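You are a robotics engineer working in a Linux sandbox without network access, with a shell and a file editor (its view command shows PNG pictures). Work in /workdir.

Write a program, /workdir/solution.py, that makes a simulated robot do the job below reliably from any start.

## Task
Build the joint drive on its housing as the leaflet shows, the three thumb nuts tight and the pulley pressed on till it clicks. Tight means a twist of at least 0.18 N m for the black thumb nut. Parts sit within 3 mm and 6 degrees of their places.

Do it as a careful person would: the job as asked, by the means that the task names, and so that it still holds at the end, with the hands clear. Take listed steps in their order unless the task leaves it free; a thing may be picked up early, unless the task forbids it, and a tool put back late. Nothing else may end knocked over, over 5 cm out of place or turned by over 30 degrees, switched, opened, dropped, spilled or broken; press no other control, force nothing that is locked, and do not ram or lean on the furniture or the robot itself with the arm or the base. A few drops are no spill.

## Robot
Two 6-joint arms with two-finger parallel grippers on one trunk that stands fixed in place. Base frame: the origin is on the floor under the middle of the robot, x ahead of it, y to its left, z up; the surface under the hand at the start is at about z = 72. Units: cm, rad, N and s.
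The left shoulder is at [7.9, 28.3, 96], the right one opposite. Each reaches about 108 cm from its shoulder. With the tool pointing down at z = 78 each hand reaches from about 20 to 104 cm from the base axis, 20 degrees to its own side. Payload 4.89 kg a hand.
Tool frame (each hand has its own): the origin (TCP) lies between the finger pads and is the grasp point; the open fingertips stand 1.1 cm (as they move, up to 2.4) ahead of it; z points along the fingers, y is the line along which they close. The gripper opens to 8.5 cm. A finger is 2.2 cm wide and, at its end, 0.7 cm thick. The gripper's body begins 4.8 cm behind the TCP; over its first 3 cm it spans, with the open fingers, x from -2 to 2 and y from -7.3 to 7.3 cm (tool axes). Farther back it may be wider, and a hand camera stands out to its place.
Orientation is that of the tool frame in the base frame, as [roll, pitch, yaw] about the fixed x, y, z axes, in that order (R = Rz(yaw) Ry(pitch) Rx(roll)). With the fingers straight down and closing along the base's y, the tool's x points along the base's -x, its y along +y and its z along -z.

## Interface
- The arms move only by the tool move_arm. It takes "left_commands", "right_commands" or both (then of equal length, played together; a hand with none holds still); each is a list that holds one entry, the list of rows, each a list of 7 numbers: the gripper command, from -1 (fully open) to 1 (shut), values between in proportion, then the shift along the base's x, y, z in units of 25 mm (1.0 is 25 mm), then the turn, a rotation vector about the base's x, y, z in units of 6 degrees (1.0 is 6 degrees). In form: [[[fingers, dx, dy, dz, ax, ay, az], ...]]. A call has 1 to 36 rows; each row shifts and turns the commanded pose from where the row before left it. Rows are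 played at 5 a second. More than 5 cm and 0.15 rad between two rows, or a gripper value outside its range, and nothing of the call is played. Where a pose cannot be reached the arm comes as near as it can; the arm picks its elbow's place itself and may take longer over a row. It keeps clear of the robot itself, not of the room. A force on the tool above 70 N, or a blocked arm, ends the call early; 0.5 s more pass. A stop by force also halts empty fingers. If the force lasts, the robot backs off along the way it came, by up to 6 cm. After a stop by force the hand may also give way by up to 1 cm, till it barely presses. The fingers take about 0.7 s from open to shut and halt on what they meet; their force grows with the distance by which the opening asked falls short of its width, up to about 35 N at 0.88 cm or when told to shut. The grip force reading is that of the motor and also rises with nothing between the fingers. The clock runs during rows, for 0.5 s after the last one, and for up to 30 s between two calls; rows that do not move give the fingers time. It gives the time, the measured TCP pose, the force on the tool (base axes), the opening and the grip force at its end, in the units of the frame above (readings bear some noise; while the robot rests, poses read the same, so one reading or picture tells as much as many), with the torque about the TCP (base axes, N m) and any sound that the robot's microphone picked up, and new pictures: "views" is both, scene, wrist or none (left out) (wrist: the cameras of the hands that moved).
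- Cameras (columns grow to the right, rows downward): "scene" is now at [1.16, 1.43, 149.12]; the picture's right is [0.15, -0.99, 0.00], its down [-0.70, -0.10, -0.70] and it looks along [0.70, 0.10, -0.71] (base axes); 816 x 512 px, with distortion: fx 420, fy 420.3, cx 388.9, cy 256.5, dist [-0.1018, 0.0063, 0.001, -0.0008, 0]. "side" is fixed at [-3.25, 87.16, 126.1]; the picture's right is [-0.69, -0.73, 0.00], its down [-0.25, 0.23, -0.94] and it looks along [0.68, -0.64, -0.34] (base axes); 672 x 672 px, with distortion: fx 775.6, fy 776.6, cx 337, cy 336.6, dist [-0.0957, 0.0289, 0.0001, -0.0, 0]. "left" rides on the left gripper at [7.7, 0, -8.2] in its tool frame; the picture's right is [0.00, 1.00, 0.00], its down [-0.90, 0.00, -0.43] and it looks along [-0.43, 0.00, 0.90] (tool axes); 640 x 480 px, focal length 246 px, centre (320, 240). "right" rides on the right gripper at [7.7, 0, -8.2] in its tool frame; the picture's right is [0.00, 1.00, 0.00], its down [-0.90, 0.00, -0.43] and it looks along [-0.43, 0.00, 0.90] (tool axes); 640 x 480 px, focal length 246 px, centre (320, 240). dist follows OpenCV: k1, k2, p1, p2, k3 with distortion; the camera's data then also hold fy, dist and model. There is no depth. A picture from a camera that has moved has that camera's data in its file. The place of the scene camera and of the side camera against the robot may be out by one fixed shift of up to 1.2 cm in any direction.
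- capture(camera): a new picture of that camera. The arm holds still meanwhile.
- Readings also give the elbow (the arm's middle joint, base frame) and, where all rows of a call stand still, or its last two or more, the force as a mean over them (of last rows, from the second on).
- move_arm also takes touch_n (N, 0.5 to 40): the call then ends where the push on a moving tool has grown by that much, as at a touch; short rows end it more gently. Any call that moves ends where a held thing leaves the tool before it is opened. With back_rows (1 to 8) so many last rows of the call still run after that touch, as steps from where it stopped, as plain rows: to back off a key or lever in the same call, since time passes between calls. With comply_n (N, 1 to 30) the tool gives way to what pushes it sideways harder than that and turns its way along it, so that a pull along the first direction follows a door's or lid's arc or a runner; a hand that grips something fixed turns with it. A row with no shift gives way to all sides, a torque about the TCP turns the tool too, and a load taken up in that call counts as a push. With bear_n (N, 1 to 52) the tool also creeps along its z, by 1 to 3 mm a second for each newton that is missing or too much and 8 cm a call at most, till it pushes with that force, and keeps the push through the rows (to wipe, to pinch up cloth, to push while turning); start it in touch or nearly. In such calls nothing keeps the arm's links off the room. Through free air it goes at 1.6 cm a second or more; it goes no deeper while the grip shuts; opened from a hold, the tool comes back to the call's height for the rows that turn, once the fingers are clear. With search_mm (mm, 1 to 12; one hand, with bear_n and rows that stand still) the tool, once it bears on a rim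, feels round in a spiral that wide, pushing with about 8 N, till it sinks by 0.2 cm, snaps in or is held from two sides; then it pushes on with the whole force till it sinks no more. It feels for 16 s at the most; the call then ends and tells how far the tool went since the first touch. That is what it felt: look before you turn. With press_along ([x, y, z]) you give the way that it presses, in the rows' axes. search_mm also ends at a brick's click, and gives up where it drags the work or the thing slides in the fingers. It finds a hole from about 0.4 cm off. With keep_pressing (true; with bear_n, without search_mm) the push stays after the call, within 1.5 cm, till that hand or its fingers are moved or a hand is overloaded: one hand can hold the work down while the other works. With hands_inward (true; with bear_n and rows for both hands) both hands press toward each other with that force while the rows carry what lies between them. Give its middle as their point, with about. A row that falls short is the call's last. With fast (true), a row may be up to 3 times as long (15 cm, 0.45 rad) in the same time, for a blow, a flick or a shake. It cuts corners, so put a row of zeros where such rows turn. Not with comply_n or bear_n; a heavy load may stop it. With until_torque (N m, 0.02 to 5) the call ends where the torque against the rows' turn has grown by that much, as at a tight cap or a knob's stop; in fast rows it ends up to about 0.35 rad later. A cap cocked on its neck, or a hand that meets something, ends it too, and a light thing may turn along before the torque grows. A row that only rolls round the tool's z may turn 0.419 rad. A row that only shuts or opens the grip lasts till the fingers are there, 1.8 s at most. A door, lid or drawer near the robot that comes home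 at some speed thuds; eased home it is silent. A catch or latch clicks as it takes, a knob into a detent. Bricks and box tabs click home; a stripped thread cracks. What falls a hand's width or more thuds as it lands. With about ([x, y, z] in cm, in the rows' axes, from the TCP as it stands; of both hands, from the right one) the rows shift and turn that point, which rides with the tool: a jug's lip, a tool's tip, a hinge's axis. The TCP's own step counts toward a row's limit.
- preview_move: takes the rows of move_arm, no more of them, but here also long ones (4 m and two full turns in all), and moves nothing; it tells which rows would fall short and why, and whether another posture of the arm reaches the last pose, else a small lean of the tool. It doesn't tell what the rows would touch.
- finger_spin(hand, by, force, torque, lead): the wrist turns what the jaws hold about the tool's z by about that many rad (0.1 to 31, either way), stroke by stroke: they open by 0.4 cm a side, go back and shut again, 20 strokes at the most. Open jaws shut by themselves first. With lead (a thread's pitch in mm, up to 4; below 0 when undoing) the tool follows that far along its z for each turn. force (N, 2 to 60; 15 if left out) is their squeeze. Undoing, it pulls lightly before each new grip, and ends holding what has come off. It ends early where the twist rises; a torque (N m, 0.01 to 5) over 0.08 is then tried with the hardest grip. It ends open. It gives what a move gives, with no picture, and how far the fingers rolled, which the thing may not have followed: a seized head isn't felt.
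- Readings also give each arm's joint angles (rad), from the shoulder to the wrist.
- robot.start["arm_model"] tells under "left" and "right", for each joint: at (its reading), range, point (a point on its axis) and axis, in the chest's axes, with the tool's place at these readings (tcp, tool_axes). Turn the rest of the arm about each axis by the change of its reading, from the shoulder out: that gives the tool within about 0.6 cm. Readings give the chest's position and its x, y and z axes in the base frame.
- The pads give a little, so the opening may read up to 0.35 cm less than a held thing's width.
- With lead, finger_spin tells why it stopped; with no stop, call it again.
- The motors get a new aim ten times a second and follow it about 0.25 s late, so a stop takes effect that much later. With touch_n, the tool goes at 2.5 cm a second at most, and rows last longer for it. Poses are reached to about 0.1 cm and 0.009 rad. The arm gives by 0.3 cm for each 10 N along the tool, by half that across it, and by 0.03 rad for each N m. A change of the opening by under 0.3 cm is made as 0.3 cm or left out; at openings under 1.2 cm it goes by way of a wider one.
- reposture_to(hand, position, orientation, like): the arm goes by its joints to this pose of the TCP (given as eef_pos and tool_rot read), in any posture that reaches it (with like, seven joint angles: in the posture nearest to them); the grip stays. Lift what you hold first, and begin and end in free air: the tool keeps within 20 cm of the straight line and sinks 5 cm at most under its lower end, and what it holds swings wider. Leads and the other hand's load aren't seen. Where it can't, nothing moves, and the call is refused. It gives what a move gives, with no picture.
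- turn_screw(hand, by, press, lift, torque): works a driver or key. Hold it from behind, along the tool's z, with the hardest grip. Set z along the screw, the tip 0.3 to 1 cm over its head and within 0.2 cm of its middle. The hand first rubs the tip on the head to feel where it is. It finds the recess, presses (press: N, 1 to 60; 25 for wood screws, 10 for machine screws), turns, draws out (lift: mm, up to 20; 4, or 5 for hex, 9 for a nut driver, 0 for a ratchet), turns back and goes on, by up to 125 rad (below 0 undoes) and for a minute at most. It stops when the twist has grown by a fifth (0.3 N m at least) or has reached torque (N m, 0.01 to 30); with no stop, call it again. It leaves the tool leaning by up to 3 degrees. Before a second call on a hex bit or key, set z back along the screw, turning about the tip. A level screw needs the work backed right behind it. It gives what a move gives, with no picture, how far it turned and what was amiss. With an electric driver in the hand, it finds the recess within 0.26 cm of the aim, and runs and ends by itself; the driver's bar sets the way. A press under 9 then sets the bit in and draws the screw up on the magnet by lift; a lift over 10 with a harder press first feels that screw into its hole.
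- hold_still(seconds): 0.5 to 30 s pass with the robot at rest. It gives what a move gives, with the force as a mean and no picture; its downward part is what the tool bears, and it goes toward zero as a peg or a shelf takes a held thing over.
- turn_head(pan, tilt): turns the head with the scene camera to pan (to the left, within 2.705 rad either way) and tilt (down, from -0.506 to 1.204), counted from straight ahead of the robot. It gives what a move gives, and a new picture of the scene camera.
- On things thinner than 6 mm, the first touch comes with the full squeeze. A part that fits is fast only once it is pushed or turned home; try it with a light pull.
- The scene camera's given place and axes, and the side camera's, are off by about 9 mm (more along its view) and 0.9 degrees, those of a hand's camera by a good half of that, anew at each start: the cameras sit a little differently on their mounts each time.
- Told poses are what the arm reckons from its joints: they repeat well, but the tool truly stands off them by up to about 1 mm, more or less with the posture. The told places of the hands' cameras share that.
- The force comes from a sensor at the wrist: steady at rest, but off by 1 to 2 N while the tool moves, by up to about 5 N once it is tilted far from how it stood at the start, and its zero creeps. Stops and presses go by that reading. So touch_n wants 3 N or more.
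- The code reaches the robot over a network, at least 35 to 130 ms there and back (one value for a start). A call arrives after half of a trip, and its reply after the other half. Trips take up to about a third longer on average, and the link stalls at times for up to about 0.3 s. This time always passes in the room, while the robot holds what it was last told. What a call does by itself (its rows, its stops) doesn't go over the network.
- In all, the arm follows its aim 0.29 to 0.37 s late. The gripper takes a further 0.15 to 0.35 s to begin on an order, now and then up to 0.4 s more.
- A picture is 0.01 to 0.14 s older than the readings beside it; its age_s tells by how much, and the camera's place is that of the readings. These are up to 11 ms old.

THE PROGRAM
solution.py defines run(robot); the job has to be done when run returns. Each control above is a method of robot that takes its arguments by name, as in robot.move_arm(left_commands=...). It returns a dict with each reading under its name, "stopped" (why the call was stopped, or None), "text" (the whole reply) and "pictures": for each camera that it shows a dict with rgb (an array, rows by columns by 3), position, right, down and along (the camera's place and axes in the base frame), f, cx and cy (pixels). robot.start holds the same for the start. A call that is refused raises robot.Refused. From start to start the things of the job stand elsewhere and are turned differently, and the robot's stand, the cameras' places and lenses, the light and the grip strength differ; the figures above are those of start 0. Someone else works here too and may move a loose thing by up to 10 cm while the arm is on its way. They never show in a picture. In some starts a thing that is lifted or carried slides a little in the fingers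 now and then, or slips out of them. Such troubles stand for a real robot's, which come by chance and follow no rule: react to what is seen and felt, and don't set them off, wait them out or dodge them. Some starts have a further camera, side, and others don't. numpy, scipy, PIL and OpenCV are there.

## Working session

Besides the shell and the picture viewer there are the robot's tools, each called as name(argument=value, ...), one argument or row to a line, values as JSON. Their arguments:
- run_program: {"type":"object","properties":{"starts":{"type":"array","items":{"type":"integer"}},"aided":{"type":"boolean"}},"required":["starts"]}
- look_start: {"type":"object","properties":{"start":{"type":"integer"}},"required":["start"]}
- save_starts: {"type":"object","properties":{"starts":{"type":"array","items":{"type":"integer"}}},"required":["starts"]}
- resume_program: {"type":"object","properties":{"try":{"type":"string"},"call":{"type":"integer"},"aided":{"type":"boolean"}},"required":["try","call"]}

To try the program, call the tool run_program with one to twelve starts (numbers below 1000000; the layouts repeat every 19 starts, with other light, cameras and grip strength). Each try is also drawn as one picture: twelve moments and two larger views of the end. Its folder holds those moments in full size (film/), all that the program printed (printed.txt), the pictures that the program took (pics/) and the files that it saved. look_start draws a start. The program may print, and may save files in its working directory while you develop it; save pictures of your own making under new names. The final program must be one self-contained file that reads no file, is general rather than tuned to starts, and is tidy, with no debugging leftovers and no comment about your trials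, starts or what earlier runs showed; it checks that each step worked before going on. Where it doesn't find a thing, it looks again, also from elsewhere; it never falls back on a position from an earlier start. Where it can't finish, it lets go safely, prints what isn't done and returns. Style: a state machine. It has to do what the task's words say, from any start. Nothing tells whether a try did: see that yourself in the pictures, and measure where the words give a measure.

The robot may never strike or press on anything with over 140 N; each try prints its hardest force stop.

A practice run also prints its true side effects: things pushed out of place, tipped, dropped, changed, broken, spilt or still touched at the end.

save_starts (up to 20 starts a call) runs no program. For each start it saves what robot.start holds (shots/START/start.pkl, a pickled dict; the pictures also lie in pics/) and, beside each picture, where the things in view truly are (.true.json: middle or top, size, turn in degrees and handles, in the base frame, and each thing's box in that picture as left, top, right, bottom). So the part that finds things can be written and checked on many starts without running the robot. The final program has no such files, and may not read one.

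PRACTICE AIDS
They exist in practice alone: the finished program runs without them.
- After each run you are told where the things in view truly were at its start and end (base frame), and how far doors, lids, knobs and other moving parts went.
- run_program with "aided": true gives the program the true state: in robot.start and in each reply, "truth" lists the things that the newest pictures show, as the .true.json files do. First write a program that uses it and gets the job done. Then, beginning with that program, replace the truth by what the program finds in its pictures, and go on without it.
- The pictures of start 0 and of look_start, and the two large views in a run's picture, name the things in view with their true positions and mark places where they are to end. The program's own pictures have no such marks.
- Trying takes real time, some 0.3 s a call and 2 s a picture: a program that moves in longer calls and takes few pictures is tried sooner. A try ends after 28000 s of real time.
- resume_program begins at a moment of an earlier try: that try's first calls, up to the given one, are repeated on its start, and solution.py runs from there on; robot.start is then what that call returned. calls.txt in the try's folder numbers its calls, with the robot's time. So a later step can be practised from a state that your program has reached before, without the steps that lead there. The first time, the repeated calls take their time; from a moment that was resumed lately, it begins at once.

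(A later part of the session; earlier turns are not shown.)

```bash
cd /workdir && cat src/35_bench.py
```

```text
# ---------------------------------------------------------------- finding things on the bench

# Which pixels have a hue, by their lightness, redness and blueness against the wood.
HUES = {
    "wood": lambda light, red, blue: (abs(red) < 0.09) & (blue > -0.25) & (blue < 0.14) & (light > 0.4),
    "dark": lambda light, red, blue: (light < 0.62) & (blue > 0.06) & (blue < 0.6) & (abs(red) < 0.25),
    "white": lambda light, red, blue: (light > 0.72) & (blue > 0.2) & (blue < 0.7) & (abs(red) < 0.25),
    "teal": lambda light, red, blue: (red < -0.45) & (blue < 1.0),
    "blue": lambda light, red, blue: blue > 0.9,
    "orange": lambda light, red, blue: (red > 0.4) & (red < 0.95) & (blue < -0.55),
    "red": lambda light, red, blue: red > 0.95,
    "steel": lambda light, red, blue: (blue > 0.13) & (light > 0.25),
    "brass": lambda light, red, blue: (red < 0.35) & (blue < -0.36),
}

# For each shape: a patch (hue, height, radius) that marks it, the least share of that patch which must have the
# hue, and the least score of its outline.
Looks = namedtuple("Looks", "hue height radius share score")
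LOOKS = {
    "housing": Looks("dark", PLATE, 4.6, 0.55, 0.5),
    "cover": Looks("white", 0.8, 2.6, 0.3, 0.55),
    "disc": Looks("orange", 1.0, 3.3, 0.3, 0.45),
    "flange": Looks("blue", 0.7, 3.2, 0.3, 0.45),
    "pulley": Looks("red", 1.2, 1.7, 0.35, 0.3),
    "nut": Looks("dark", 1.6, 1.1, 0.4, 0.45),
    "cam": Looks("brass", 0.8, 0.9, 0.4, 0.3),
    "bearing": Looks("odd", 0.9, 1.5, 0.45, 0.25),
    "pin": Looks("odd", 2.3, 0.3, 0.4, 0.55),
    "lying pin": Looks("steel", 0.7, 0.5, 0.3, 0.6),
    "lying nut": Looks("dark", 1.4, 0.6, 0.35, 0.45),
    "leaning nut": Looks("dark", 1.2, 0.9, 0.4, 0.5),
    "upturned nut": Looks("brass", 2.0, 0.7, 0.3, 0.45),
}
SURE_MARGIN = 0.15
ROUGH_LEVEL = 72.0
CELL = 0.2

Candidate = namedtuple("Candidate", "margin thing")


def hue_map(view, hue, level):
    """How much each pixel has a hue, from 0 to 1; odd pixels are those that the wood's grain doesn't explain."""
    if hue != "odd":
        light, red, blue = cv2.split(view.colours)
        return HUES[hue](light, red / (light + 0.15), blue / (light + 0.15)).astype(np.float32)
    scale = view.focal / (view.eye[2] - level)
    wood, logs = hue_map(view, "wood", level), np.log(view.balanced + 0.1)
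    around = cv2.GaussianBlur(np.dstack([logs * wood[..., None], wood]), (0, 0), 1.2 * scale)
    rest = cv2.GaussianBlur(logs, (0, 0), 0.15 * scale) - around[..., :3] / (around[..., 3:] + 1e-3)
    grain = rest[cv2.erode(wood, np.ones((9, 9))) > 0][::7]
    if len(grain) < 100:
        return np.ones_like(wood)
    for _ in range(3):
        whiten = inv(np.linalg.cholesky(np.cov(grain.T) + 1e-6 * np.eye(3))).T
        grain = grain[np.linalg.norm(grain @ whiten, axis=1) < 3.5]
    return np.clip((np.linalg.norm(rest @ whiten, axis=2) - 4) / 5, 0, 1).astype(np.float32)


class Chart:
    """Views of a stretch of the bench, laid over each other on a grid. What is known gets masked out of them."""

    def __init__(self, views, level, low, high):
        self.views, self.level, self.hue_maps = views, level, {}
        self.cells = np.stack(np.meshgrid(*(np.arange(a, b, CELL) for a, b in zip(low, high)), indexing="ij"), -1)
        self.masks = [np.ones(view.colours.shape[:2], np.float32) for view in views]
        for view, mask in zip(views, self.masks):
            for box in finger_boxes(view.opening) + [[-0.1], [0.1]]:
                self.blot(mask, view.project(apply(view.tool, list(itertools.product(*box.T)))))

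    @staticmethod
    def blot(mask, pixels):
        cv2.fillConvexPoly(mask, cv2.convexHull(np.clip(pixels, -9000, 9000).round().astype(np.int32)), 0)

    def hide(self, thing, margin=0.35):
        rims = thing.shape.rims
        middles = rims.mean(1, keepdims=True)
        rims = apply(thing.pose, rims + margin * unit((rims - middles) * [1, 1, 0]))
        for view, mask in zip(self.views, self.masks):
            for pixels in view.project(rims):
                self.blot(mask, pixels)

    def hide_hue(self, hue):
        """Masks out what has a hue, and what that encloses."""
        for view, mask in zip(self.views, self.masks):
            patches = ndimage.binary_opening(hue_map(view, hue, self.level), iterations=2)
            mask[ndimage.binary_dilation(ndimage.binary_fill_holes(patches), iterations=4)] = 0

    def layers(self, hue, height):
        """For each view, the hue at a height over each cell, and how much the view counts there."""
        if hue not in self.hue_maps:
            self.hue_maps[hue] = [hue_map(view, hue, self.level) for view in self.views]
        points = np.dstack([self.cells, np.full(self.cells.shape[:2], self.level + height)])
        values, weights = [], []
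        for view, mask, image in zip(self.views, self.masks, self.hue_maps[hue]):
            pixels = view.project(points)
            values.append(pick_out(image, pixels))
            weights.append(pick_out(mask, pixels) * (1e3 / ((points - view.eye) ** 2).sum(-1)))
        return np.array(values), np.array(weights)

    def mean(self, hue, height, doubt=1e-6):
        """The hue over all views; doubt lowers it where few views count."""
        values, weights = self.layers(hue, height)
        return (values * weights).sum(0) / (weights.sum(0) + doubt)

    def spots(self, looks, allowed):
        """The places where a patch has a kind's hue, the likeliest first. An odd patch must also stand alone."""
        hue = self.mean(looks.hue, looks.height, 0.3)
        patch = round_patch(looks.radius)
        shares = cv2.filter2D(hue, -1, patch / patch.sum())
        if looks.hue == "odd":
            ring = round_patch(looks.radius + 1.4) - np.pad(round_patch(looks.radius + 0.8), 3)
            shares -= cv2.filter2D(hue, -1, ring / ring.sum())
        ranks = cv2.GaussianBlur(shares, (0, 0), 0.2 / CELL) * (shares > looks.share) * allowed
        while ranks.max() > 0:
            spot = self.cells[np.unravel_index(ranks.argmax(), ranks.shape)]
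            ranks[np.linalg.norm(self.cells - spot, axis=-1) < 1.5 * looks.radius + 1] = 0
            yield spot

    def showing(self, point):
        """The views that show a point, the nearest first."""
        views = [view for view, mask in zip(self.views, self.masks)
                 if pick_out(mask, view.project(point)[None, None]) > 0.5]
        return sorted(views, key=lambda view: np.linalg.norm(view.eye - point))


def band_score(views, pose, others):
    """How much of a lying pin's length is steel grey, less how much of what surrounds it is."""
    along = apply(pose, np.linspace((-0.9, 0, 0.7), (0.9, 0, 0.7), 12))
    around = apply(pose, np.c_[polar(1, turns(24)) * (1.8, 0.9), np.full(24, 0.7)])
    greys, shares = [hue_map(view, "steel", 0) for view in views], []
    for points in (along, around):
        seen = np.concatenate([pick_out(grey, view.project(points)[None])[0, view.shows(points, others)]
                               for view, grey in zip(views, greys)])
        shares.append(seen.sum() / (len(seen) + 1))
    return shares[0] - 2 * shares[1]


def fit_askew(views, shape, pose, others):
    """Fits a wide part that may rest on another with its edge, and gives the upright pose nearest to that."""
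    fit = refine(views, shape, pose, (1, 1, 0.4, 0.12, 0.12, 0.3), others, spans=(5, 4, 3, 2, 1.5))
    x, y, _ = apply(fit.pose, (0, 0, shape.height / 2))
    return Fit(upright(x, y, max(fit.pose[2, 3], pose[2, 3]), yaw_of(fit.pose)), fit.score)


def identify(thing, views, others, least_score=None):
    """Fits a part near its supposed place, however it is turned; as one that has fallen over, if that fits better."""
    candidates = []
    for shape in sorted(shapes_of(thing.shape.kind), key=lambda shape: shape is not thing.shape):
        pose = sweep(views[0], shape, thing.pose, 0.5 + 0.25 * shape.radius, others, shape.symmetry)
        fit = refine(views, shape, pose, (1, 1, 0, 0, 0, 0.3), others, spans=(3, 2, 1.5))
        if LOOKS[shape.name].hue == "steel":
            fit = Fit(fit.pose, band_score(views, fit.pose, others))
        elif shape.radius > 3 and 0.2 < fit.score < 0.6:
            fit = fit_askew(views, shape, fit.pose, others)
        DEBUG.append((("top " if least_score else "") + shape.name, thing.pose[:2, 3], *fit))
        candidates.append(Candidate(fit.score - (least_score or LOOKS[shape.name].score), Thing(shape, fit.pose)))
        if candidates[-1].margin > SURE_MARGIN:
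            break
    return max(candidates, key=lambda candidate: candidate.margin)


def round_patch(radius):
    return cv2.getStructuringElement(cv2.MORPH_ELLIPSE, (2 * int(radius / CELL + 0.6) + 1,) * 2)


def largest_region(mask, deep, wide):
    """The largest piece of a mask once its holes are filled and all that is smaller than a rectangle is gone."""
    rectangle = np.ones((round(deep / CELL) | 1, round(wide / CELL) | 1))
    filled = ndimage.binary_fill_holes(mask).astype(np.uint8)
    labels, _ = ndimage.label(cv2.morphologyEx(filled, cv2.MORPH_OPEN, rectangle))
    return labels == 1 + np.bincount(labels.ravel(), minlength=2)[1:].argmax()


def fixture(level, cells, radius, tops):
    """A thing that is no part of the drive, as columns on cells of the bench."""
    columns = np.column_stack(np.broadcast_arrays(*cells.T, radius, 0.0, tops))
    return Thing(Shape("fixture", [], columns), upright(0, 0, level))


class Bench:
    """What stands on the bench, as far as pictures have shown it."""

    def __init__(self):
        self.level = ROUGH_LEVEL
        self.outline = None
        self.leaflet = None
        self.rack = None
        self.housing = None
        self.built = []
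        self.loose = []
        self.blocked = []
        self.ruled_out = []

    def mounted(self):
        return [Thing(shape, self.housing @ seat) for shape, seat in self.built]

    def things(self, without=None):
        things = [thing for thing in (self.leaflet, self.rack) if thing] + self.blocked + self.loose + self.mounted()
        if self.housing is not None:
            things.append(Thing(SHAPES["housing"], self.housing))
        return [thing for thing in things if without is None or thing.pose is not without.pose]

    def replace(self, old, new):
        """Notes that a thing now stands elsewhere, or, without a new one, that it's no longer loose."""
        if new is not None and new.shape.kind == "housing":
            self.housing = new.pose
        else:
            self.loose = [thing for thing in self.loose if thing is not old] + ([new] if new else [])

    def missing(self, kind):
        """How many things of a kind haven't been found."""
        return COUNTS.get(kind, 1) - sum(thing.shape.kind == kind for thing in self.things())

    def open_places(self, kind):
        """The places on the housing that still wait for a part of a kind."""
        taken = [seat[:2, 3] for shape, seat in self.built if shape.kind == kind]
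        return [place for place in PLACES[kind] if all(np.linalg.norm(place[:2] - spot) > 1 for spot in taken)]

    def inset(self, points):
        """How far points lie inside the bench's outline."""
        return -(np.asarray(points) @ self.outline[:, :2].T + self.outline[:, 2]).max(-1)

    def room(self, points, without=None):
        """How far points of the bench's top lie from the nearest thing."""
        columns = columns_of(self.things(without))
        distances = np.linalg.norm(np.asarray(points)[..., None, :] - columns[:, :2], axis=-1)
        return (distances - columns[:, 2]).min(-1, initial=99)

    def map_fixtures(self, chart):
        """Finds the bench's outline, the leaflet, which leans back from its foot, and the flat pin rack."""
        wood = chart.mean("wood", 0)
        self.outline = ConvexHull(chart.cells[largest_region(wood - chart.mean("odd", 0) > 0.6, 3, 3)]).equations
        on_bench = self.inset(chart.cells) > 0
        paper = largest_region((wood < 0.15) & (chart.layers("wood", 0)[1].sum(0) > 0) & on_bench, 3, 18)
        rack = largest_region((chart.mean("teal", 1.0) > 0.5) & on_bench & ~paper, 3, 3)
        self.leaflet = self.rack = None
        if paper.any():
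            rows = np.flatnonzero(paper.any(0))
            x, y = chart.cells[paper.argmax(0)[rows], rows].T
            front = x < np.median(x) + 4
            slope, offset, *_ = theilslopes(x[front], y[front])
            back, across = (grid.ravel() for grid in np.meshgrid(
                np.arange(1.0, 13, 1.5), np.linspace(y[front].min(), y[front].max(), 30)))
            self.leaflet = fixture(self.level, np.c_[offset + slope * across + back, across], 1.2, 2.3 * back + 1)
        if rack.any():
            corners = cv2.boxPoints(cv2.minAreaRect(chart.cells[rack].astype(np.float32)))
            inner = corners + 0.7 * unit(corners.mean(0) - corners)
            cells = np.linspace(np.linspace(inner[0], inner[1], 9), np.linspace(inner[3], inner[2], 9), 9)
            self.rack = fixture(self.level, cells.reshape(-1, 2), 0.7, 1.1)

    def chart(self, views):
        chart = Chart(views, self.level, (40, -64), (120, 64))
        self.map_fixtures(chart)
        return chart

    def spot_housing(self, views):
        """Finds the housing roughly, in views from cameras that aren't calibrated yet."""
        chart = self.chart(views)
        for spot in chart.spots(LOOKS["housing"], self.inset(chart.cells) > 4):
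            for view in chart.showing(np.r_[spot, self.level + PLATE])[:2]:
                fit = fit_uncalibrated(view, upright(*spot, self.level), True)
                if fit.score > LOOKS["housing"].score:
                    return upright(*fit.pose[:2, 3], self.level, yaw_of(fit.pose))
        return None

    def follow_housing(self, views, extra=()):
        """Fits the housing near its last known pose, and farther off if it isn't there. Tells whether it was found."""
        holes = [k for k, hole in enumerate(PLACES["pin"]) if any(hole is place for place in self.open_places("pin"))]
        shape = make_housing(holes, covered=not self.open_places("cover"))

        def fit_at(pose):
            for spans in ((5, 3), (2, 1.5)):
                others = [Thing(part, pose @ seat) for part, seat in self.built if part.kind != "cover"] + list(extra)
                pose, score = refine(views, shape, pose, (1, 1, 0.05, 0, 0, 0.2), others, spans)
            return Fit(pose, score)

        known, fits = upright(*self.housing[:2, 3], self.level, yaw_of(self.housing)), []
        for reach in (0, 2, 12):
            fit = fit_at(sweep(views[0], shape, turned_by(known, -TAU / 6), reach, extra, TAU / 3) if reach else known)
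            if reach and not self.built:
                fit = max((fit_at(turned_by(fit.pose, yaw)) for yaw in turns(3)), key=lambda fit: fit.score)
            DEBUG.append(("housing", reach, fit.pose, fit.score))
            fits.append(fit)
            if fit.score > 0.55:
                self.housing = fit.pose
                return True
        if fits[0].score > max(0.42, max(fit.score for fit in fits) - 0.03):
            self.housing = fits[0].pose
            return True
        return False

    def recognise(self, views):
        """Finds all that stands on the bench anew, from views that cover it."""
        chart = self.chart(views)
        earlier, self.loose, self.blocked = self.loose, [], []
        if self.housing is not None and not self.follow_housing(chart.showing(self.housing[:3, 3] + [0, 0, PLATE])[:3]):
            self.housing = self.housing if self.built else None
        chart.hide_hue("teal")
        for thing in self.things(self.rack):
            chart.hide(thing, 1.3 if thing is self.leaflet else 0.35)
        for kind in dict.fromkeys(SHAPES[name].kind for name in LOOKS):
            found = sorted(self.candidates(chart, kind), key=lambda candidate: -candidate.margin)
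            for _, thing in itertools.chain(found, self.faint_candidates(chart, kind, earlier)):
                free = self.room(thing.pose[:2, 3], self.rack) > 0.9 * min(LOOKS[thing.shape.name].radius, 1.5)
                if free and self.missing(kind):
                    self.replace(None, thing)
                    chart.hide(thing)

    def candidates(self, chart, kind):
        """What is found of a kind at the free spots that have one of its hues."""
        sure = []
        for shape in shapes_of(kind) if self.missing(kind) else ():
            looks = LOOKS[shape.name]
            least_room = 0.8 * min(looks.radius, 1.5) + 0.5 * (looks.hue == "odd")
            for spot in itertools.islice(chart.spots(looks, self.inset(chart.cells) > 1), 30):
                views = chart.showing(np.r_[spot, self.level + looks.height])[:3]
                if (len(views) < 2 or self.room(spot, self.rack) < least_room
                        or any(np.linalg.norm(spot - other) < shape.radius for other in sure)):
                    continue
                candidate = identify(Thing(shape, upright(*spot, self.level)), views, self.things())
                if candidate.margin < 0 or self.is_ruled_out(candidate.thing):
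                    continue
                yield candidate
                if candidate.margin > SURE_MARGIN:
                    sure.append(candidate.thing.pose[:2, 3])
                if len(sure) >= self.missing(kind):
                    return

    def faint_candidates(self, chart, kind, earlier):
        """Things of a kind that show only faintly now, but at a place where they were seen before."""
        for thing in earlier:
            looks = LOOKS[thing.shape.name]
            views = chart.showing(thing.pose[:3, 3] + [0, 0, looks.height])[:3]
            if thing.shape.kind == kind and self.missing(kind) and views and not self.is_ruled_out(thing):
                candidate = identify(thing, views, self.things())
                if candidate.margin > -0.35 * looks.score:
                    yield candidate

    def is_ruled_out(self, thing):
        return any(apart(thing, other) < 1 for other in self.ruled_out)

    def still_there(self, view, thing):
        """Whether a view leaves no doubt that a thing stands where it did."""
        others = self.things(thing)
        if view.shows(apply(thing.pose, thing.shape.rims.reshape(-1, 3)), others).mean() < 0.9:
            return True
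        fit = refine([view], thing.shape, thing.pose, (0.3, 0.3, 0, 0, 0, 0.1), others, spans=(4, 2, 1.5))
        DEBUG.append(("still " + thing.shape.name, thing.pose[:2, 3], fit.pose, fit.score))
        return fit.score > 0.2
```

View /workdir/runs/027_start1007/film.png

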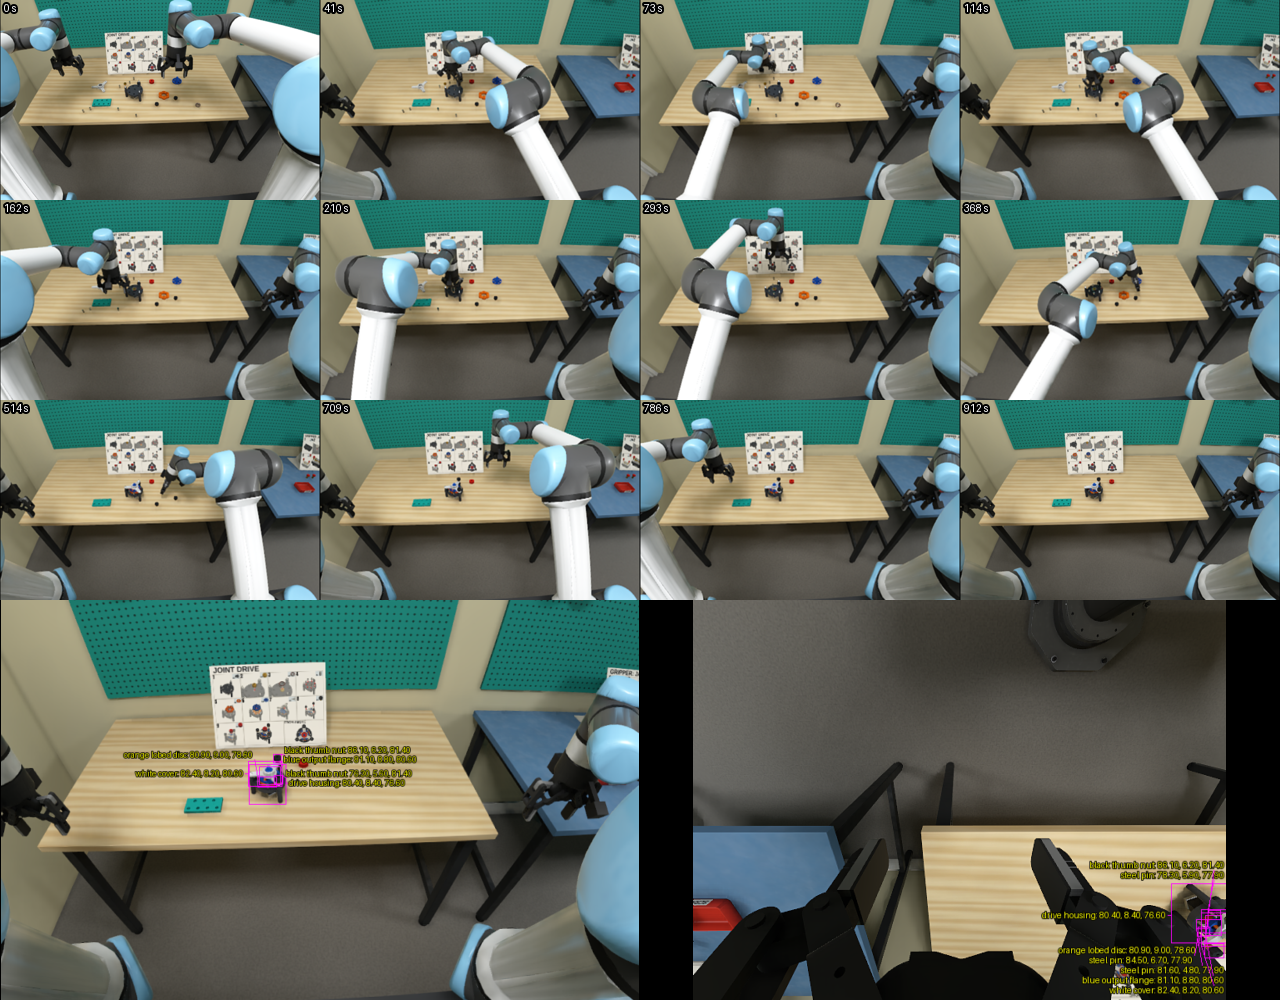

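```bash
cd /workdir && cat my/cs.py && cat src/40_arm.py && ls runs/026_start76 | head -50 && cat my/t8.py
```

```text
from dv import *
import drive
class R: pass
def job_from(f,start=0):
    r=R(); r.start=pickle.load(open(f'shots/{start}/start.pkl','rb')); j=Job(r)
    d=pickle.load(open(f,'rb'))
    for a,x in zip(j.arms,d.pop('_arms')): a.correction,a.aim,a.asked_opening=x
    k=d.pop('_arm'); j.arm=None if k is None else j.arms[k]; d.pop('_n'); j.__dict__.update(d); j.planner.bench=j.bench
    return j
if __name__=='__main__':
  for f in ('runs/022_start41/state_0458_carry.pkl','runs/022_start42/state_0053_carry.pkl'):
    j=job_from(f); o=j.planner.seatings(j.thing,j.in_hand); print(j.arm.name,len(o),desc(j.bench.housing))
    print(np.array([(j.arm.posture(x.stance)[1],j.arm.posture(raised(x.stance,4.5))[1]) for x in o]).T[:,::4])


# ---------------------------------------------------------------- the arms

WIDE_OPEN = 8.5
WRIST_RANGE = 2.9
ROW_UNITS = np.repeat([2.5, math.radians(6)], 3)


class Arm:
    """One arm with its gripper and camera. It keeps track of the commanded pose, since rows are relative."""

    def __init__(self, robot, name):
        self.robot, self.name, self.reading = robot, name, robot.start
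        model = robot.start["arm_model"][name]
        joints, tcp = np.array(model["point"]), np.array(model["tcp"])
        self.base = joints[0] + robot.start["chest position"]
        self.side_step = (tcp - joints[0]) @ model["axis"][1]
        self.span = sum(np.linalg.norm(np.cross(joints[b] - joints[a], model["axis"][1])) for a, b in ((1, 3), (3, 4)))
        self.wrist_link = abs((tcp - joints[5]) @ model["axis"][5])
        self.tool_length = abs((tcp - joints[5]) @ model["axis"][6])
        self.aim = self.pose
        self.asked_opening = WIDE_OPEN
        self.mounts = []
        self.correction = np.eye(4)
        self.side = math.copysign(1, self.base[1])
        self.parking = np.array([43, 52 * self.side, 100, 0, 0])

    def read(self, key):
        return np.array(self.reading[f"{self.name}_{key}"], float)

    @property
    def pose(self):
        return frame(self.read("eef_pos"), Rotation.from_euler("xyz", self.read("tool_rot")).as_rotvec())

    @property
    def stance(self):
        return stance_of(self.aim)

    @property
    def opening(self):
        return float(self.read("opening"))

    def posture(self, stance):
        """The arm's heading, the reach it has to spare and the wrist's roll at a stance."""
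        tool = tool_frame(stance)
        wrist = tool[:3, 3] - self.tool_length * tool[:3, 2] - self.base
        out = max(math.hypot(wrist[0], wrist[1]), abs(self.side_step))
        heading = math.atan2(wrist[1], wrist[0]) - math.asin(self.side_step / out)
        link = unit(np.cross(tool[:3, 2], [-math.sin(heading), math.cos(heading), 0]))
        elbow_span = math.sqrt(max(0.0, ((wrist - self.wrist_link * link) ** 2).sum() - self.side_step ** 2))
        return heading, self.span - elbow_span, math.atan2(link @ tool[:3, 1], -link @ tool[:3, 0])

    def reaches(self, stance, spare=0.7):
        """Whether the arm can take a stance, well clear of the other hand at its parking place."""
        heading, left_over, roll = self.posture(stance)
        return (spare < left_over < 52 and max(abs(roll), abs(wrap(stance[3] - heading))) < WRIST_RANGE
                and np.linalg.norm(stance[:2] - self.parking[:2] * [1, -1]) > 24)

    def unwound(self, stance):
        """The stance with its yaw counted the way round that the wrist can turn."""
        heading = self.posture(stance)[0]
        return np.array([*stance[:3], heading + wrap(stance[3] - heading), stance[4]])

    def move(self, *stances, opening=None, step=4.5, rest=0, **options):
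        """Goes through stances in rows of at most step cm, then rests for some rows. Tells why it stopped, if so."""
        if opening is not None:
            self.asked_opening = min(opening, WIDE_OPEN)
        path, here = [], self.unwound(self.stance)
        for there in map(self.unwound, stances):
            leg = there - here
            count = max(1, math.ceil(max(np.linalg.norm(leg[:3]) / step, np.linalg.norm(leg[3:]) / 0.14)))
            path += [tool_frame(here + leg * k / count) for k in range(1, count + 1)]
            here = there
        path += [path[-1] if path else self.aim] * rest
        for first in range(0, len(path), 36):
            stopped = self.play(path[first:first + 36], options)
            if stopped:
                return stopped
        return None

    def play(self, poses, options):
        """Plays one row to each pose, and notes where that leaves the commanded pose. Tells why it stopped, if so."""
        poses = [self.aim] + poses
        fingers = float(1 - 2 * self.asked_opening / WIDE_OPEN)
        rows = [[fingers, *(step_between(a, b) / ROW_UNITS).tolist()] for a, b in zip(poses, poses[1:])]
        self.reading = self.robot.move_arm(**{f"{self.name}_commands": [rows]}, **options)
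        stopped = self.reading["stopped"] or ("out of reach" if "out of reach" in self.reading["text"] else None)
        self.aim = poses[-1]
        if stopped and "as far along as the tool got" in stopped:
            self.aim = self.nearest_on(poses)
        elif stopped or "bear_n" in options:
            self.aim = self.pose
        elif np.linalg.norm(self.read("contact_force")) < 2.5:
            gap = step_between(self.aim, self.pose)
            self.aim = stepped(self.aim, gap * (1.0 if np.linalg.norm(gap[:3]) > 0.25 else 0.2))
        return stopped

    def nearest_on(self, poses):
        """The pose on a played path where the tool has come to rest."""
        here, options = self.pose, []
        for a, b in zip(poses, poses[1:]):
            leg, gap = step_between(a, b), step_between(a, here)
            share = np.clip(gap @ leg / max(leg @ leg, 1e-9), 0, 1)
            options.append((np.linalg.norm(gap - share * leg), stepped(a, share * leg)))
        return min(options, key=lambda option: option[0])[1]

    def set_fingers(self, opening):
        """Opens or shuts the fingers and waits till they are there."""
        return self.move(opening=opening, rest=1)

    def look(self):
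        """Takes a picture. The camera's told place on the tool is averaged over all pictures, against the noise."""
        picture = self.robot.capture(camera=self.name)["pictures"][self.name]
        self.mounts.append(inv(self.pose) @ camera_pose(picture))
        return View(picture, mean_pose(self.mounts), self.opening, self.correction)
0002_survey_none.vw
0004_survey_none.vw
0006_survey_none.vw
0008_survey_none.vw
0011_survey_none.vw
0013_survey_none.vw
0015_survey_none.vw
0017_survey_none.vw
0019_calibrate_none.vw
0021_calibrate_none.vw
0023_calibrate_none.vw
0025_calibrate_none.vw
0028_calibrate_none.vw
0030_calibrate_none.vw
0032_calibrate_none.vw
0034_calibrate_none.vw
0036_look_cam.vw
0040_pick_cam.vw
0042_align_cam.vw
0047_release_cam.vw
0050_look_bearing.vw
0054_pick_bearing.vw
0056_align_bearing.vw
0061_release_bearing.vw
0063_look_pin.vw
0067_pick_pin.vw
0069_align_pin.vw
0074_release_pin.vw
0077_look_pin.vw
0081_pick_pin.vw
0087_look_pin.vw
0091_pick_pin.vw
0093_align_pin.vw
0098_release_pin.vw
0100_look_pin.vw
0104_pick_pin.vw
0106_align_pin.vw
0111_release_pin.vw
0113_look_pin.vw
0117_pick_pin.vw
0119_align_pin.vw
0124_release_pin.vw
0126_look_pin.vw
0130_pick_pin.vw
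0132_align_pin.vw
0137_release_pin.vw
0139_look_pin.vw
0143_pick_pin.vw
0145_align_pin.vw
0150_release_pin.vw
from st import *
def surveys(run):
    fs=sorted(glob.glob(f'runs/{run}/*_survey_*.vw')); ns=[int(os.path.basename(f)[:4]) for f in fs]
    for i in range(0,len(ns)-7,8): yield ns[i],ns[i+7]
for run in sys.argv[1:]:
    prev=[]
    for lo,hi in surveys(run):
        b,V=views(run,lo,hi); b.loose=prev; b.recognise(V); prev=b.loose
        T={(t['name'],*np.round(t['centre'][:2])):t for v in V for t in v.meta['truth']}.values()
        mis={k:b.missing(k) for k in COUNTS if b.missing(k)}
        lost=[(t['name'][-6:],t['centre'][:2],t['tilt']) for t in T if t['name'] not in('drive housing','leaflet','pin holder','white cover') and t['centre'][2]<77 and min(np.linalg.norm(x.pose[:2,3]-t['centre'][:2]) for x in b.loose)>1.2]
        false=[(x.shape.name,x.pose[:2,3].round(1)) for x in b.loose if min(np.linalg.norm(x.pose[:2,3]-t['centre'][:2]) for t in T)>2]
        if mis or lost or false: print(run[-3:],lo,mis,lost,false)
```

```bash
cd /workdir && cat src/00_head.py src/10_geometry.py src/20_shapes.py && tail -60 runs/027_start1007/calls.txt
```

```text
"""Builds the joint drive on its housing.

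Both hand cameras survey the bench and are calibrated on the housing. Then, in the leaflet's order, each part is looked
at from near, picked up, lined up with its seat in one picture, lowered by touch and checked in another picture. The
nuts are run down, and tightened while the other hand holds the drive; the pulley is pressed till it clicks. A thing
that has slid in the fingers, has fallen over or is out of one arm's reach is first stood on a free spot.

Lengths are in cm and angles in rad. Poses are 4 x 4 matrices; a part's origin is the middle of its foot.
"""
import itertools
import math
from collections import namedtuple

import cv2
import numpy as np
from numpy.linalg import inv
from scipy import ndimage
from scipy.optimize import least_squares
from scipy.spatial import ConvexHull, QhullError
from scipy.spatial.transform import Rotation
from scipy.stats import theilslopes

TAU = 2 * math.pi


# ---------------------------------------------------------------- geometry

DOWN = np.diag([-1.0, 1.0, -1.0])


def frame(position=(0, 0, 0), turn=(0, 0, 0)):
    """A 4 x 4 pose from a position and a rotation vector."""
    pose = np.eye(4)
    pose[:3, :3] = Rotation.from_rotvec(turn).as_matrix()
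    pose[:3, 3] = position
    return pose


def upright(x, y, z, yaw=0.0):
    return frame((x, y, z), (0, 0, yaw))


def step_between(one, other):
    """The shift and the rotation vector, in base axes, that lead from one pose to another."""
    return np.r_[other[:3, 3] - one[:3, 3], Rotation.from_matrix(other[:3, :3] @ one[:3, :3].T).as_rotvec()]


def stepped(pose, step):
    """A pose shifted, and turned about its own origin, in base axes."""
    result = frame(turn=step[3:]) @ pose
    result[:3, 3] = pose[:3, 3] + step[:3]
    return result


def mean_pose(poses):
    poses = np.array(poses)
    return frame(poses[:, :3, 3].mean(0), Rotation.from_matrix(poses[:, :3, :3]).mean().as_rotvec())


def turned_by(pose, yaw):
    """A pose turned about the vertical through its origin."""
    return upright(*pose[:3, 3], yaw) @ frame(-pose[:3, 3]) @ pose


def apply(pose, points):
    return np.asarray(points, float) @ pose[:3, :3].T + pose[:3, 3]


def yaw_of(pose):
    return math.atan2(pose[1, 0], pose[0, 0])


def tilt_of(pose):
    return math.acos(min(1.0, pose[2, 2]))


def wrap(angle, period=TAU):
    return (angle + period / 2) % period - period / 2


def turns(count):
    return np.arange(count) * TAU / count


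def polar(radius, angle):
    return np.stack([radius * np.cos(angle), radius * np.sin(angle)], -1)


def unit(vectors):
    return vectors / np.maximum(np.linalg.norm(vectors, axis=-1, keepdims=True), 1e-9)


def tool_frame(stance):
    """The tool's pose for a stance (x, y, z, yaw, lean); a lean points the fingers away from the camera."""
    x, y, z, yaw, lean = stance
    pose = upright(x, y, z, yaw) @ frame(turn=(0, -lean, 0))
    pose[:3, :3] = pose[:3, :3] @ DOWN
    return pose


def stance_of(pose):
    yaw = math.atan2(-pose[0, 1], pose[1, 1])
    lean = math.atan2(pose[:2, 2] @ polar(1, yaw), -pose[2, 2])
    return np.array([*pose[:3, 3], yaw, lean])


def tip_reach(opening):
    """How far the fingertips stand ahead of the TCP at an opening."""
    return math.sqrt(5.75 ** 2 - (opening / 2 - 0.56) ** 2) - 3.35


def hits_columns(columns, eye, points, near, far, grow=0.0):
    """Whether the lines eye + t (point - eye), near < t < far, meet upright columns (x, y, r, low, high)."""
    if len(columns) == 0:
        return np.zeros(len(points), bool)
    way = (points - eye)[:, None, :]
    rise = np.where(np.abs(way[..., 2]) < 1e-6, 1e-6, way[..., 2])
    t_low, t_high = (columns[:, 3] - grow - eye[2]) / rise, (columns[:, 4] + grow - eye[2]) / rise
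    first, last = np.maximum(np.minimum(t_low, t_high), near), np.minimum(np.maximum(t_low, t_high), far)
    offset = columns[:, :2] - eye[:2]
    nearest = (offset * way[..., :2]).sum(-1) / np.maximum((way[..., :2] ** 2).sum(-1), 1e-9)
    miss = np.clip(nearest, first, np.maximum(first, last))[..., None] * way[..., :2] - offset
    return ((first < last) & ((miss ** 2).sum(-1) < (columns[:, 2] + grow) ** 2)).any(1)


def hits_boxes(boxes, eye, points):
    """Whether the lines from the eye to the points pass through boxes (least corner, greatest corner)."""
    way = (points - eye)[:, None, :]
    way = np.where(np.abs(way) < 1e-6, 1e-6, way)
    one, other = (boxes[:, 0] - eye) / way, (boxes[:, 1] - eye) / way
    first, last = np.minimum(one, other).max(-1), np.maximum(one, other).min(-1)
    return (np.maximum(first, 0) < np.minimum(last, 1)).any(1)


def finger_boxes(opening):
    """Boxes round the two fingers and the gripper's body, in the tool frame."""
    half, tip = opening / 2, tip_reach(opening)
    side = [((-1.15, half, tip - 3.9), (1.15, half + 0.8, tip + 0.05)),
            ((-1.0, half + 0.5, tip - 3.9), (1.0, half + 1.5, tip - 1.6)),
            ((-2.0, half - 0.3, tip - 6.0), (2.0, half + 3.2, tip - 3.7)),
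            ((-2.0, 0.0, -8.0), (2.0, 5.9 + 0.35 * half, -3.6))]
    mirrored = [((a[0], -b[1], a[2]), (b[0], -a[1], b[2])) for a, b in side]
    return np.array(side + mirrored)


# ---------------------------------------------------------------- the parts

PLATE = 5.5
PIN_RING = 4.0
POST_RING = 5.7
SHOULDER = 7.8
STUD_TOP = 9.2
THROW = 0.3
PEG_RING = 2.3
PIN_ANGLES = turns(7)
POST_ANGLES = TAU / 4 + turns(3)
PEG_ANGLES = TAU / 12 + turns(6)

# The parts in the leaflet's order, and the places of their feet on the housing. A nut's is where its thread starts.
PLACES = {
    "cam": [np.array([THROW, 0, PLATE])],
    "bearing": [np.array([THROW, 0, PLATE])],
    "pin": [np.r_[hole, 4.7] for hole in polar(PIN_RING, PIN_ANGLES)],
    "disc": [np.array([THROW, 0, PLATE])],
    "flange": [np.array([0, 0, 6.5])],
    "cover": [np.array([0, 0, SHOULDER])],
    "nut": [np.r_[stud, 9.0] for stud in polar(POST_RING, POST_ANGLES)],
    "pulley": [np.array([0, 0, 9.5])],
}
COUNTS = {kind: len(places) for kind, places in PLACES.items()}
NUT_SEAT, NUT_PITCH = 8.35, 0.1

# How a part's colour differs from what lies beside it, as (lighter, redder, bluer). ANY leaves that open.
ANY = (0, 0, 0)
DARK, LIGHT = (-0.6, 0, 0), (1.0, 0, 0)
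ORANGE, RED, BLUE = (0, 0.6, -0.5), (0, 1.0, -0.1), (0, -0.2, 0.6)
BRASS, STEEL = (0.3, 0, -1.0), (0, -0.5, 1.5)


class Wall:
    """An upright wall round a closed outline. Without height it is a mark or a hole's rim on a flat face."""

    def __init__(self, outline, low, high, tint, hollow=False, axis=None):
        ahead = unit(np.roll(outline, -1, 0) - np.roll(outline, 1, 0))
        self.outline, self.low, self.high, self.tint, self.axis = outline, low, high, tint, axis
        self.outward = ahead[:, ::-1] * ([-1, 1] if hollow else [1, -1])

    def samples(self, eye):
        """Points of the wall's silhouette, with the way along it and the way out of the part."""
        facing = ((eye[:2] - self.outline) * self.outward).sum(1) > 0
        lower, upper = facing == (eye[2] > self.low), facing == (eye[2] < self.high)
        chosen = np.r_[np.flatnonzero(lower), np.flatnonzero(upper)]
        points = np.c_[self.outline[chosen], np.repeat([self.low, self.high], [lower.sum(), upper.sum()])]
        outward = np.c_[self.outward[chosen], np.zeros(len(points))]
        along = np.cross(outward, [0, 0, 1])
        if self.axis is not None and self.high - self.low > 0.7:
            centre, radius = self.axis
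            offset = eye[:2] - centre
            distance = np.linalg.norm(offset)
            if distance > 3 * radius:
                heights = np.arange(self.low + 0.15, self.high - 0.1, 0.2)
                angles = math.atan2(offset[1], offset[0]) + np.array([-1, 1]) * math.acos(radius / distance)
                flank = np.repeat(polar(1, angles), len(heights), 0)
                points = np.r_[points, np.c_[centre + radius * flank, np.tile(heights, 2)]]
                outward = np.r_[outward, np.c_[flank, np.zeros(len(flank))]]
                along = np.r_[along, np.tile([0, 0, 1], (len(flank), 1))]
        return points, along, outward


def round_wall(centre, radius, low, high, tint, hollow=False):
    outline = np.asarray(centre) + polar(radius, turns(int(14 + 20 * radius)))
    return Wall(outline, low, high, tint, hollow, None if hollow else (np.asarray(centre), radius))


def rim(centre, radius, height, tint):
    return round_wall(centre, radius, height, height, tint, hollow=True)


class Shape:
    """A kind of thing: the walls that pictures show of it, and columns (x, y, r, low, high) that fill it.

    A part that has fallen over is a shape of its own. Tipped back, it becomes the righted shape, whose possible poses
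    in its own frame are its stands.
    """

    def __init__(self, name, walls, columns, symmetry=TAU, righted=None, stand=None):
        self.name, self.walls, self.columns, self.symmetry = name, walls, np.array(columns, float), symmetry
        self.kind, self.righted = righted.kind if righted else name, righted
        self.stands = [upright(0, 0, 0, yaw) @ stand for yaw in turns(round(TAU / symmetry))] if righted else []
        self.radius = (np.hypot(*self.columns[:, :2].T) + self.columns[:, 2]).max()
        self.height = self.columns[:, 4].max()
        x, y, radius, low, high = self.columns.T[:, :, None, None]
        ring = polar(1, turns(12)).T
        self.rims = np.stack(np.broadcast_arrays(x + radius * ring[0], y + radius * ring[1],
                                                 np.concatenate([low, high], 1)), -1).reshape(-1, 24, 3)

    def edges(self, eye):
        """The edges seen from a point in the shape's frame: points, along, outward and tint of each sample."""
        parts = [wall.samples(eye) for wall in self.walls]
        points, along, outward = (np.concatenate(field) for field in zip(*parts))
        counts = [len(part[0]) for part in parts]
        tints = np.repeat([wall.tint for wall in self.walls], counts, 0)
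        flat = np.repeat([wall.low == wall.high for wall in self.walls], counts)
        lifted = points + np.where(flat[:, None], 0.05 * unit(eye - points), 0.1 * outward)
        hidden = hits_columns(self.columns, eye, lifted, 0, 1)
        hidden |= ~flat & hits_columns(self.columns, eye, lifted, 1, 9)
        return points[~hidden], along[~hidden], outward[~hidden], tints[~hidden]


class Toppled(Shape):
    """A part that rests tipped about its y, with the point at a height on its axis over the origin."""

    def __init__(self, name, part, tilt, height, righted, symmetry=TAU):
        self.part, self.inner = part, frame(turn=(0, tilt, 0)) @ frame((0, 0, -height))
        self.inner[2, 3] -= apply(self.inner, part.rims)[..., 2].min()
        columns = [(*face.mean(0)[:2], 0.85 * rims[:, 1].max(), rims[:, 2].min(), rims[:, 2].max())
                   for rims in apply(self.inner, part.rims) for face in np.split(rims, 2)]
        stand = self.inner @ inv(righted.inner) if isinstance(righted, Toppled) else self.inner
        super().__init__(name, [], columns, symmetry, righted, stand)

    def edges(self, eye):
        points, along, outward, tints = self.part.edges(apply(inv(self.inner), eye))
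        turn = self.inner[:3, :3].T
        return apply(self.inner, points), along @ turn, outward @ turn, tints


def make_housing(open_holes, covered=False):
    posts = polar(POST_RING, POST_ANGLES)
    stack = [(0.76, 0.04, 3.5), (0.87, 3.5, PLATE), (0.675, PLATE, SHOULDER)]
    walls = [round_wall((0, 0), 5.085, 4.3, PLATE, DARK)]
    walls += [round_wall(post, *piece, DARK) for post in posts for piece in stack]
    walls += [rim(polar(PIN_RING, PIN_ANGLES[k]), 0.5, PLATE, LIGHT) for k in open_holes]
    columns = [(0, 0, 5.1, 4.3, PLATE), (0, 0, 2.8, 0.6, 4.3), (0, 0, 0.35, PLATE, PLATE + 1.7)]
    columns += [(*post, *piece) for post in posts for piece in stack + [(0.3, SHOULDER, STUD_TOP)]]
    if covered:
        cover = make_cover(SHOULDER)
        walls, columns = walls + cover.walls, columns + list(cover.columns)
    return Shape("housing", walls, columns)


def make_cam():
    keyhole = polar(0.41, turns(28))
    keyhole[:, 0] = np.minimum(keyhole[:, 0], 0.29) - THROW
    walls = [round_wall((0, 0), 0.96, 0.08, 0.95, BRASS), Wall(keyhole, 0.95, 0.95, LIGHT, hollow=True)]
    return Shape("cam", walls, [(0, 0, 0.96, 0, 0.95)])


def make_bearing():
    walls = [round_wall((0, 0), 1.4, 1.0, 1.0, RED), rim((0, 0), 1.2, 1.0, RED)]
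    return Shape("bearing", walls, [(0, 0, 1.6, 0, 1.0)], 0)


def make_pin():
    return Shape("pin", [round_wall((0, 0), 0.39, 2.4, 2.4, ANY)], [(0, 0, 0.5, 0, 2.2), (0, 0, 0.39, 2.2, 2.4)], 0)


def make_lying_pin(pin):
    """The pin's flanks mirror the wood, so what shows of it is a grey band along its top."""
    corners = np.array([(1.1, -0.28), (1.1, 0.28), (-1.1, 0.28), (-1.1, -0.28)])
    band = np.concatenate([np.linspace(a, b, count, endpoint=False)
                           for a, b, count in zip(corners, np.roll(corners, -1, 0), (4, 12, 4, 12))])
    return Shape("lying pin", [Wall(band, 0.7, 0.7, STEEL)], [(x, 0, 0.5, 0, 0.7) for x in (-0.7, 0, 0.7)],
                 TAU / 2, pin, frame((-1.2, 0, 0.5), (0, TAU / 4, 0)))


def make_disc():
    angles = turns(120)
    outline = polar(3.48 - 0.29 * np.cos(6 * angles) - 0.035 * np.cos(12 * angles), angles)
    columns = [(0, 0, 3.1, 0, 1.0)] + [(*lobe, 1.1, 0, 1.0) for lobe in polar(2.6, PEG_ANGLES)]
    columns += [(*peg, 0.4, 1.0, 2.2) for peg in polar(PEG_RING, PEG_ANGLES)]
    return Shape("disc", [Wall(outline, 0, 1.0, ORANGE), rim((0, 0), 1.62, 1.0, ANY)], columns, TAU / 6)


def make_flange():
    walls = [round_wall((0, 0), 3.4, 0, 0.7, BLUE)]
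    walls += [rim(hole, 0.73, 0.7, BLUE) for hole in polar(PEG_RING, PEG_ANGLES)]
    return Shape("flange", walls, [(0, 0, 3.4, 0, 0.7), (0, 0, 1.2, 0.7, 3.0), (0, 0, 0.6, 3.0, 4.2)], TAU / 6)


def make_cover(foot=0.0):
    flank = np.linspace((2.12, -1.1), (POST_RING, -0.89), 16, endpoint=False)
    end = (POST_RING, 0) + polar(0.89, np.linspace(-TAU / 4, TAU / 4, 13))
    arm = np.r_[flank, end, flank[::-1] * (1, -1), polar(2.39, np.radians(np.linspace(36, 84, 9)))]
    outline = np.concatenate([arm @ upright(0, 0, 0, angle)[:2, :2].T for angle in POST_ANGLES])
    face, boss = foot + 0.6, foot + 1.76
    walls = [Wall(outline, foot, face, ANY), rim((0, 0), 1.23, boss, ANY)]
    walls += [rim(hole, 0.34, face, LIGHT) for hole in polar(POST_RING, POST_ANGLES)]
    columns = [(0, 0, 2.35, foot, face), (0, 0, 1.9, face, boss)]
    columns += [(*polar(out, angle), 0.87, foot, face)
                for angle in POST_ANGLES for out in np.linspace(2.7, POST_RING, 5)]
    return Shape("cover", walls, columns, TAU / 3)


def make_nut():
    angles = turns(64)
    walls = [Wall(polar(1.21 + 0.073 * np.cos(8 * angles), angles), 0.95, 2.0, DARK), rim((0, 0), 0.34, 2.0, LIGHT)]
    return Shape("nut", walls, [(0, 0, 1.19, 0.95, 2.0), (0, 0, 0.7, 0, 0.95)], TAU / 8)


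def make_toppled_nuts(nut):
    angles = turns(64)
    knob = Wall(polar(1.21 - 0.073 * np.cos(8 * angles), angles), 0.95, 2.0, DARK, axis=(np.zeros(2), 1.22))
    neck = [round_wall((0, 0), 0.72, 0.05, 0.95, BRASS), round_wall((0, 0), 0.7, 0, 0, BRASS)]
    part = Shape("nut", [knob, *neck], nut.columns)
    lying = Toppled("lying nut", part, TAU / 4, 1.45, nut)
    leaning = Toppled("leaning nut", part, 1.07, 1.45, nut)
    return lying, leaning, Toppled("upturned nut", part, TAU / 2, 0, lying, TAU / 8)


def make_pulley():
    walls = [round_wall((0, 0), 1.79, 0.07, 1.59, RED), rim((0, 0), 0.62, 1.59, RED)]
    return Shape("pulley", walls, [(0, 0, 1.79, 0, 1.59)], 0)


SHAPES = {shape.name: shape for shape in (
    make_housing(range(7)), make_cam(), make_bearing(), make_pin(), make_disc(), make_flange(), make_cover(),
    make_nut(), make_pulley())}
SHAPES.update({shape.name: shape for shape in (make_lying_pin(SHAPES["pin"]), *make_toppled_nuts(SHAPES["nut"]))})


def shapes_of(kind):
    return [shape for shape in SHAPES.values() if shape.kind == kind]
433 815.9 s move_arm
434 815.9 s capture
435 818.4 s move_arm
436 818.5 s capture
437 821.2 s move_arm
438 821.3 s capture
439 825.3 s move_arm
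440 825.4 s capture
441 828.1 s move_arm
442 828.1 s capture
443 830.6 s move_arm
444 830.7 s capture
445 833.4 s move_arm
446 833.5 s capture
447 837.6 s move_arm
448 840.9 s move_arm
449 840.9 s capture
450 843.6 s move_arm
451 843.7 s capture
452 846.2 s move_arm
453 846.3 s capture
454 849.0 s move_arm
455 849.0 s capture
456 853.6 s move_arm
457 853.7 s capture
458 856.4 s move_arm
459 856.4 s capture
460 858.9 s move_arm
461 859.0 s capture
462 861.7 s move_arm
463 861.8 s capture
464 865.5 s move_arm
465 868.1 s move_arm
466 868.2 s capture
467 870.9 s move_arm
468 871.0 s capture
469 873.5 s move_arm
470 873.5 s capture
471 876.2 s move_arm
472 876.3 s capture
473 880.4 s move_arm
474 880.4 s capture
475 883.1 s move_arm
476 883.2 s capture
477 885.7 s move_arm
478 885.8 s capture
479 888.5 s move_arm
480 888.5 s capture
481 892.6 s move_arm
482 895.7 s move_arm
483 895.8 s capture
484 898.5 s move_arm
485 898.5 s capture
486 901.0 s move_arm
487 901.1 s capture
488 903.8 s move_arm
489 903.9 s capture
490 906.4 s move_arm
491 908.1 s move_arm
492 912.2 s move_arm
```

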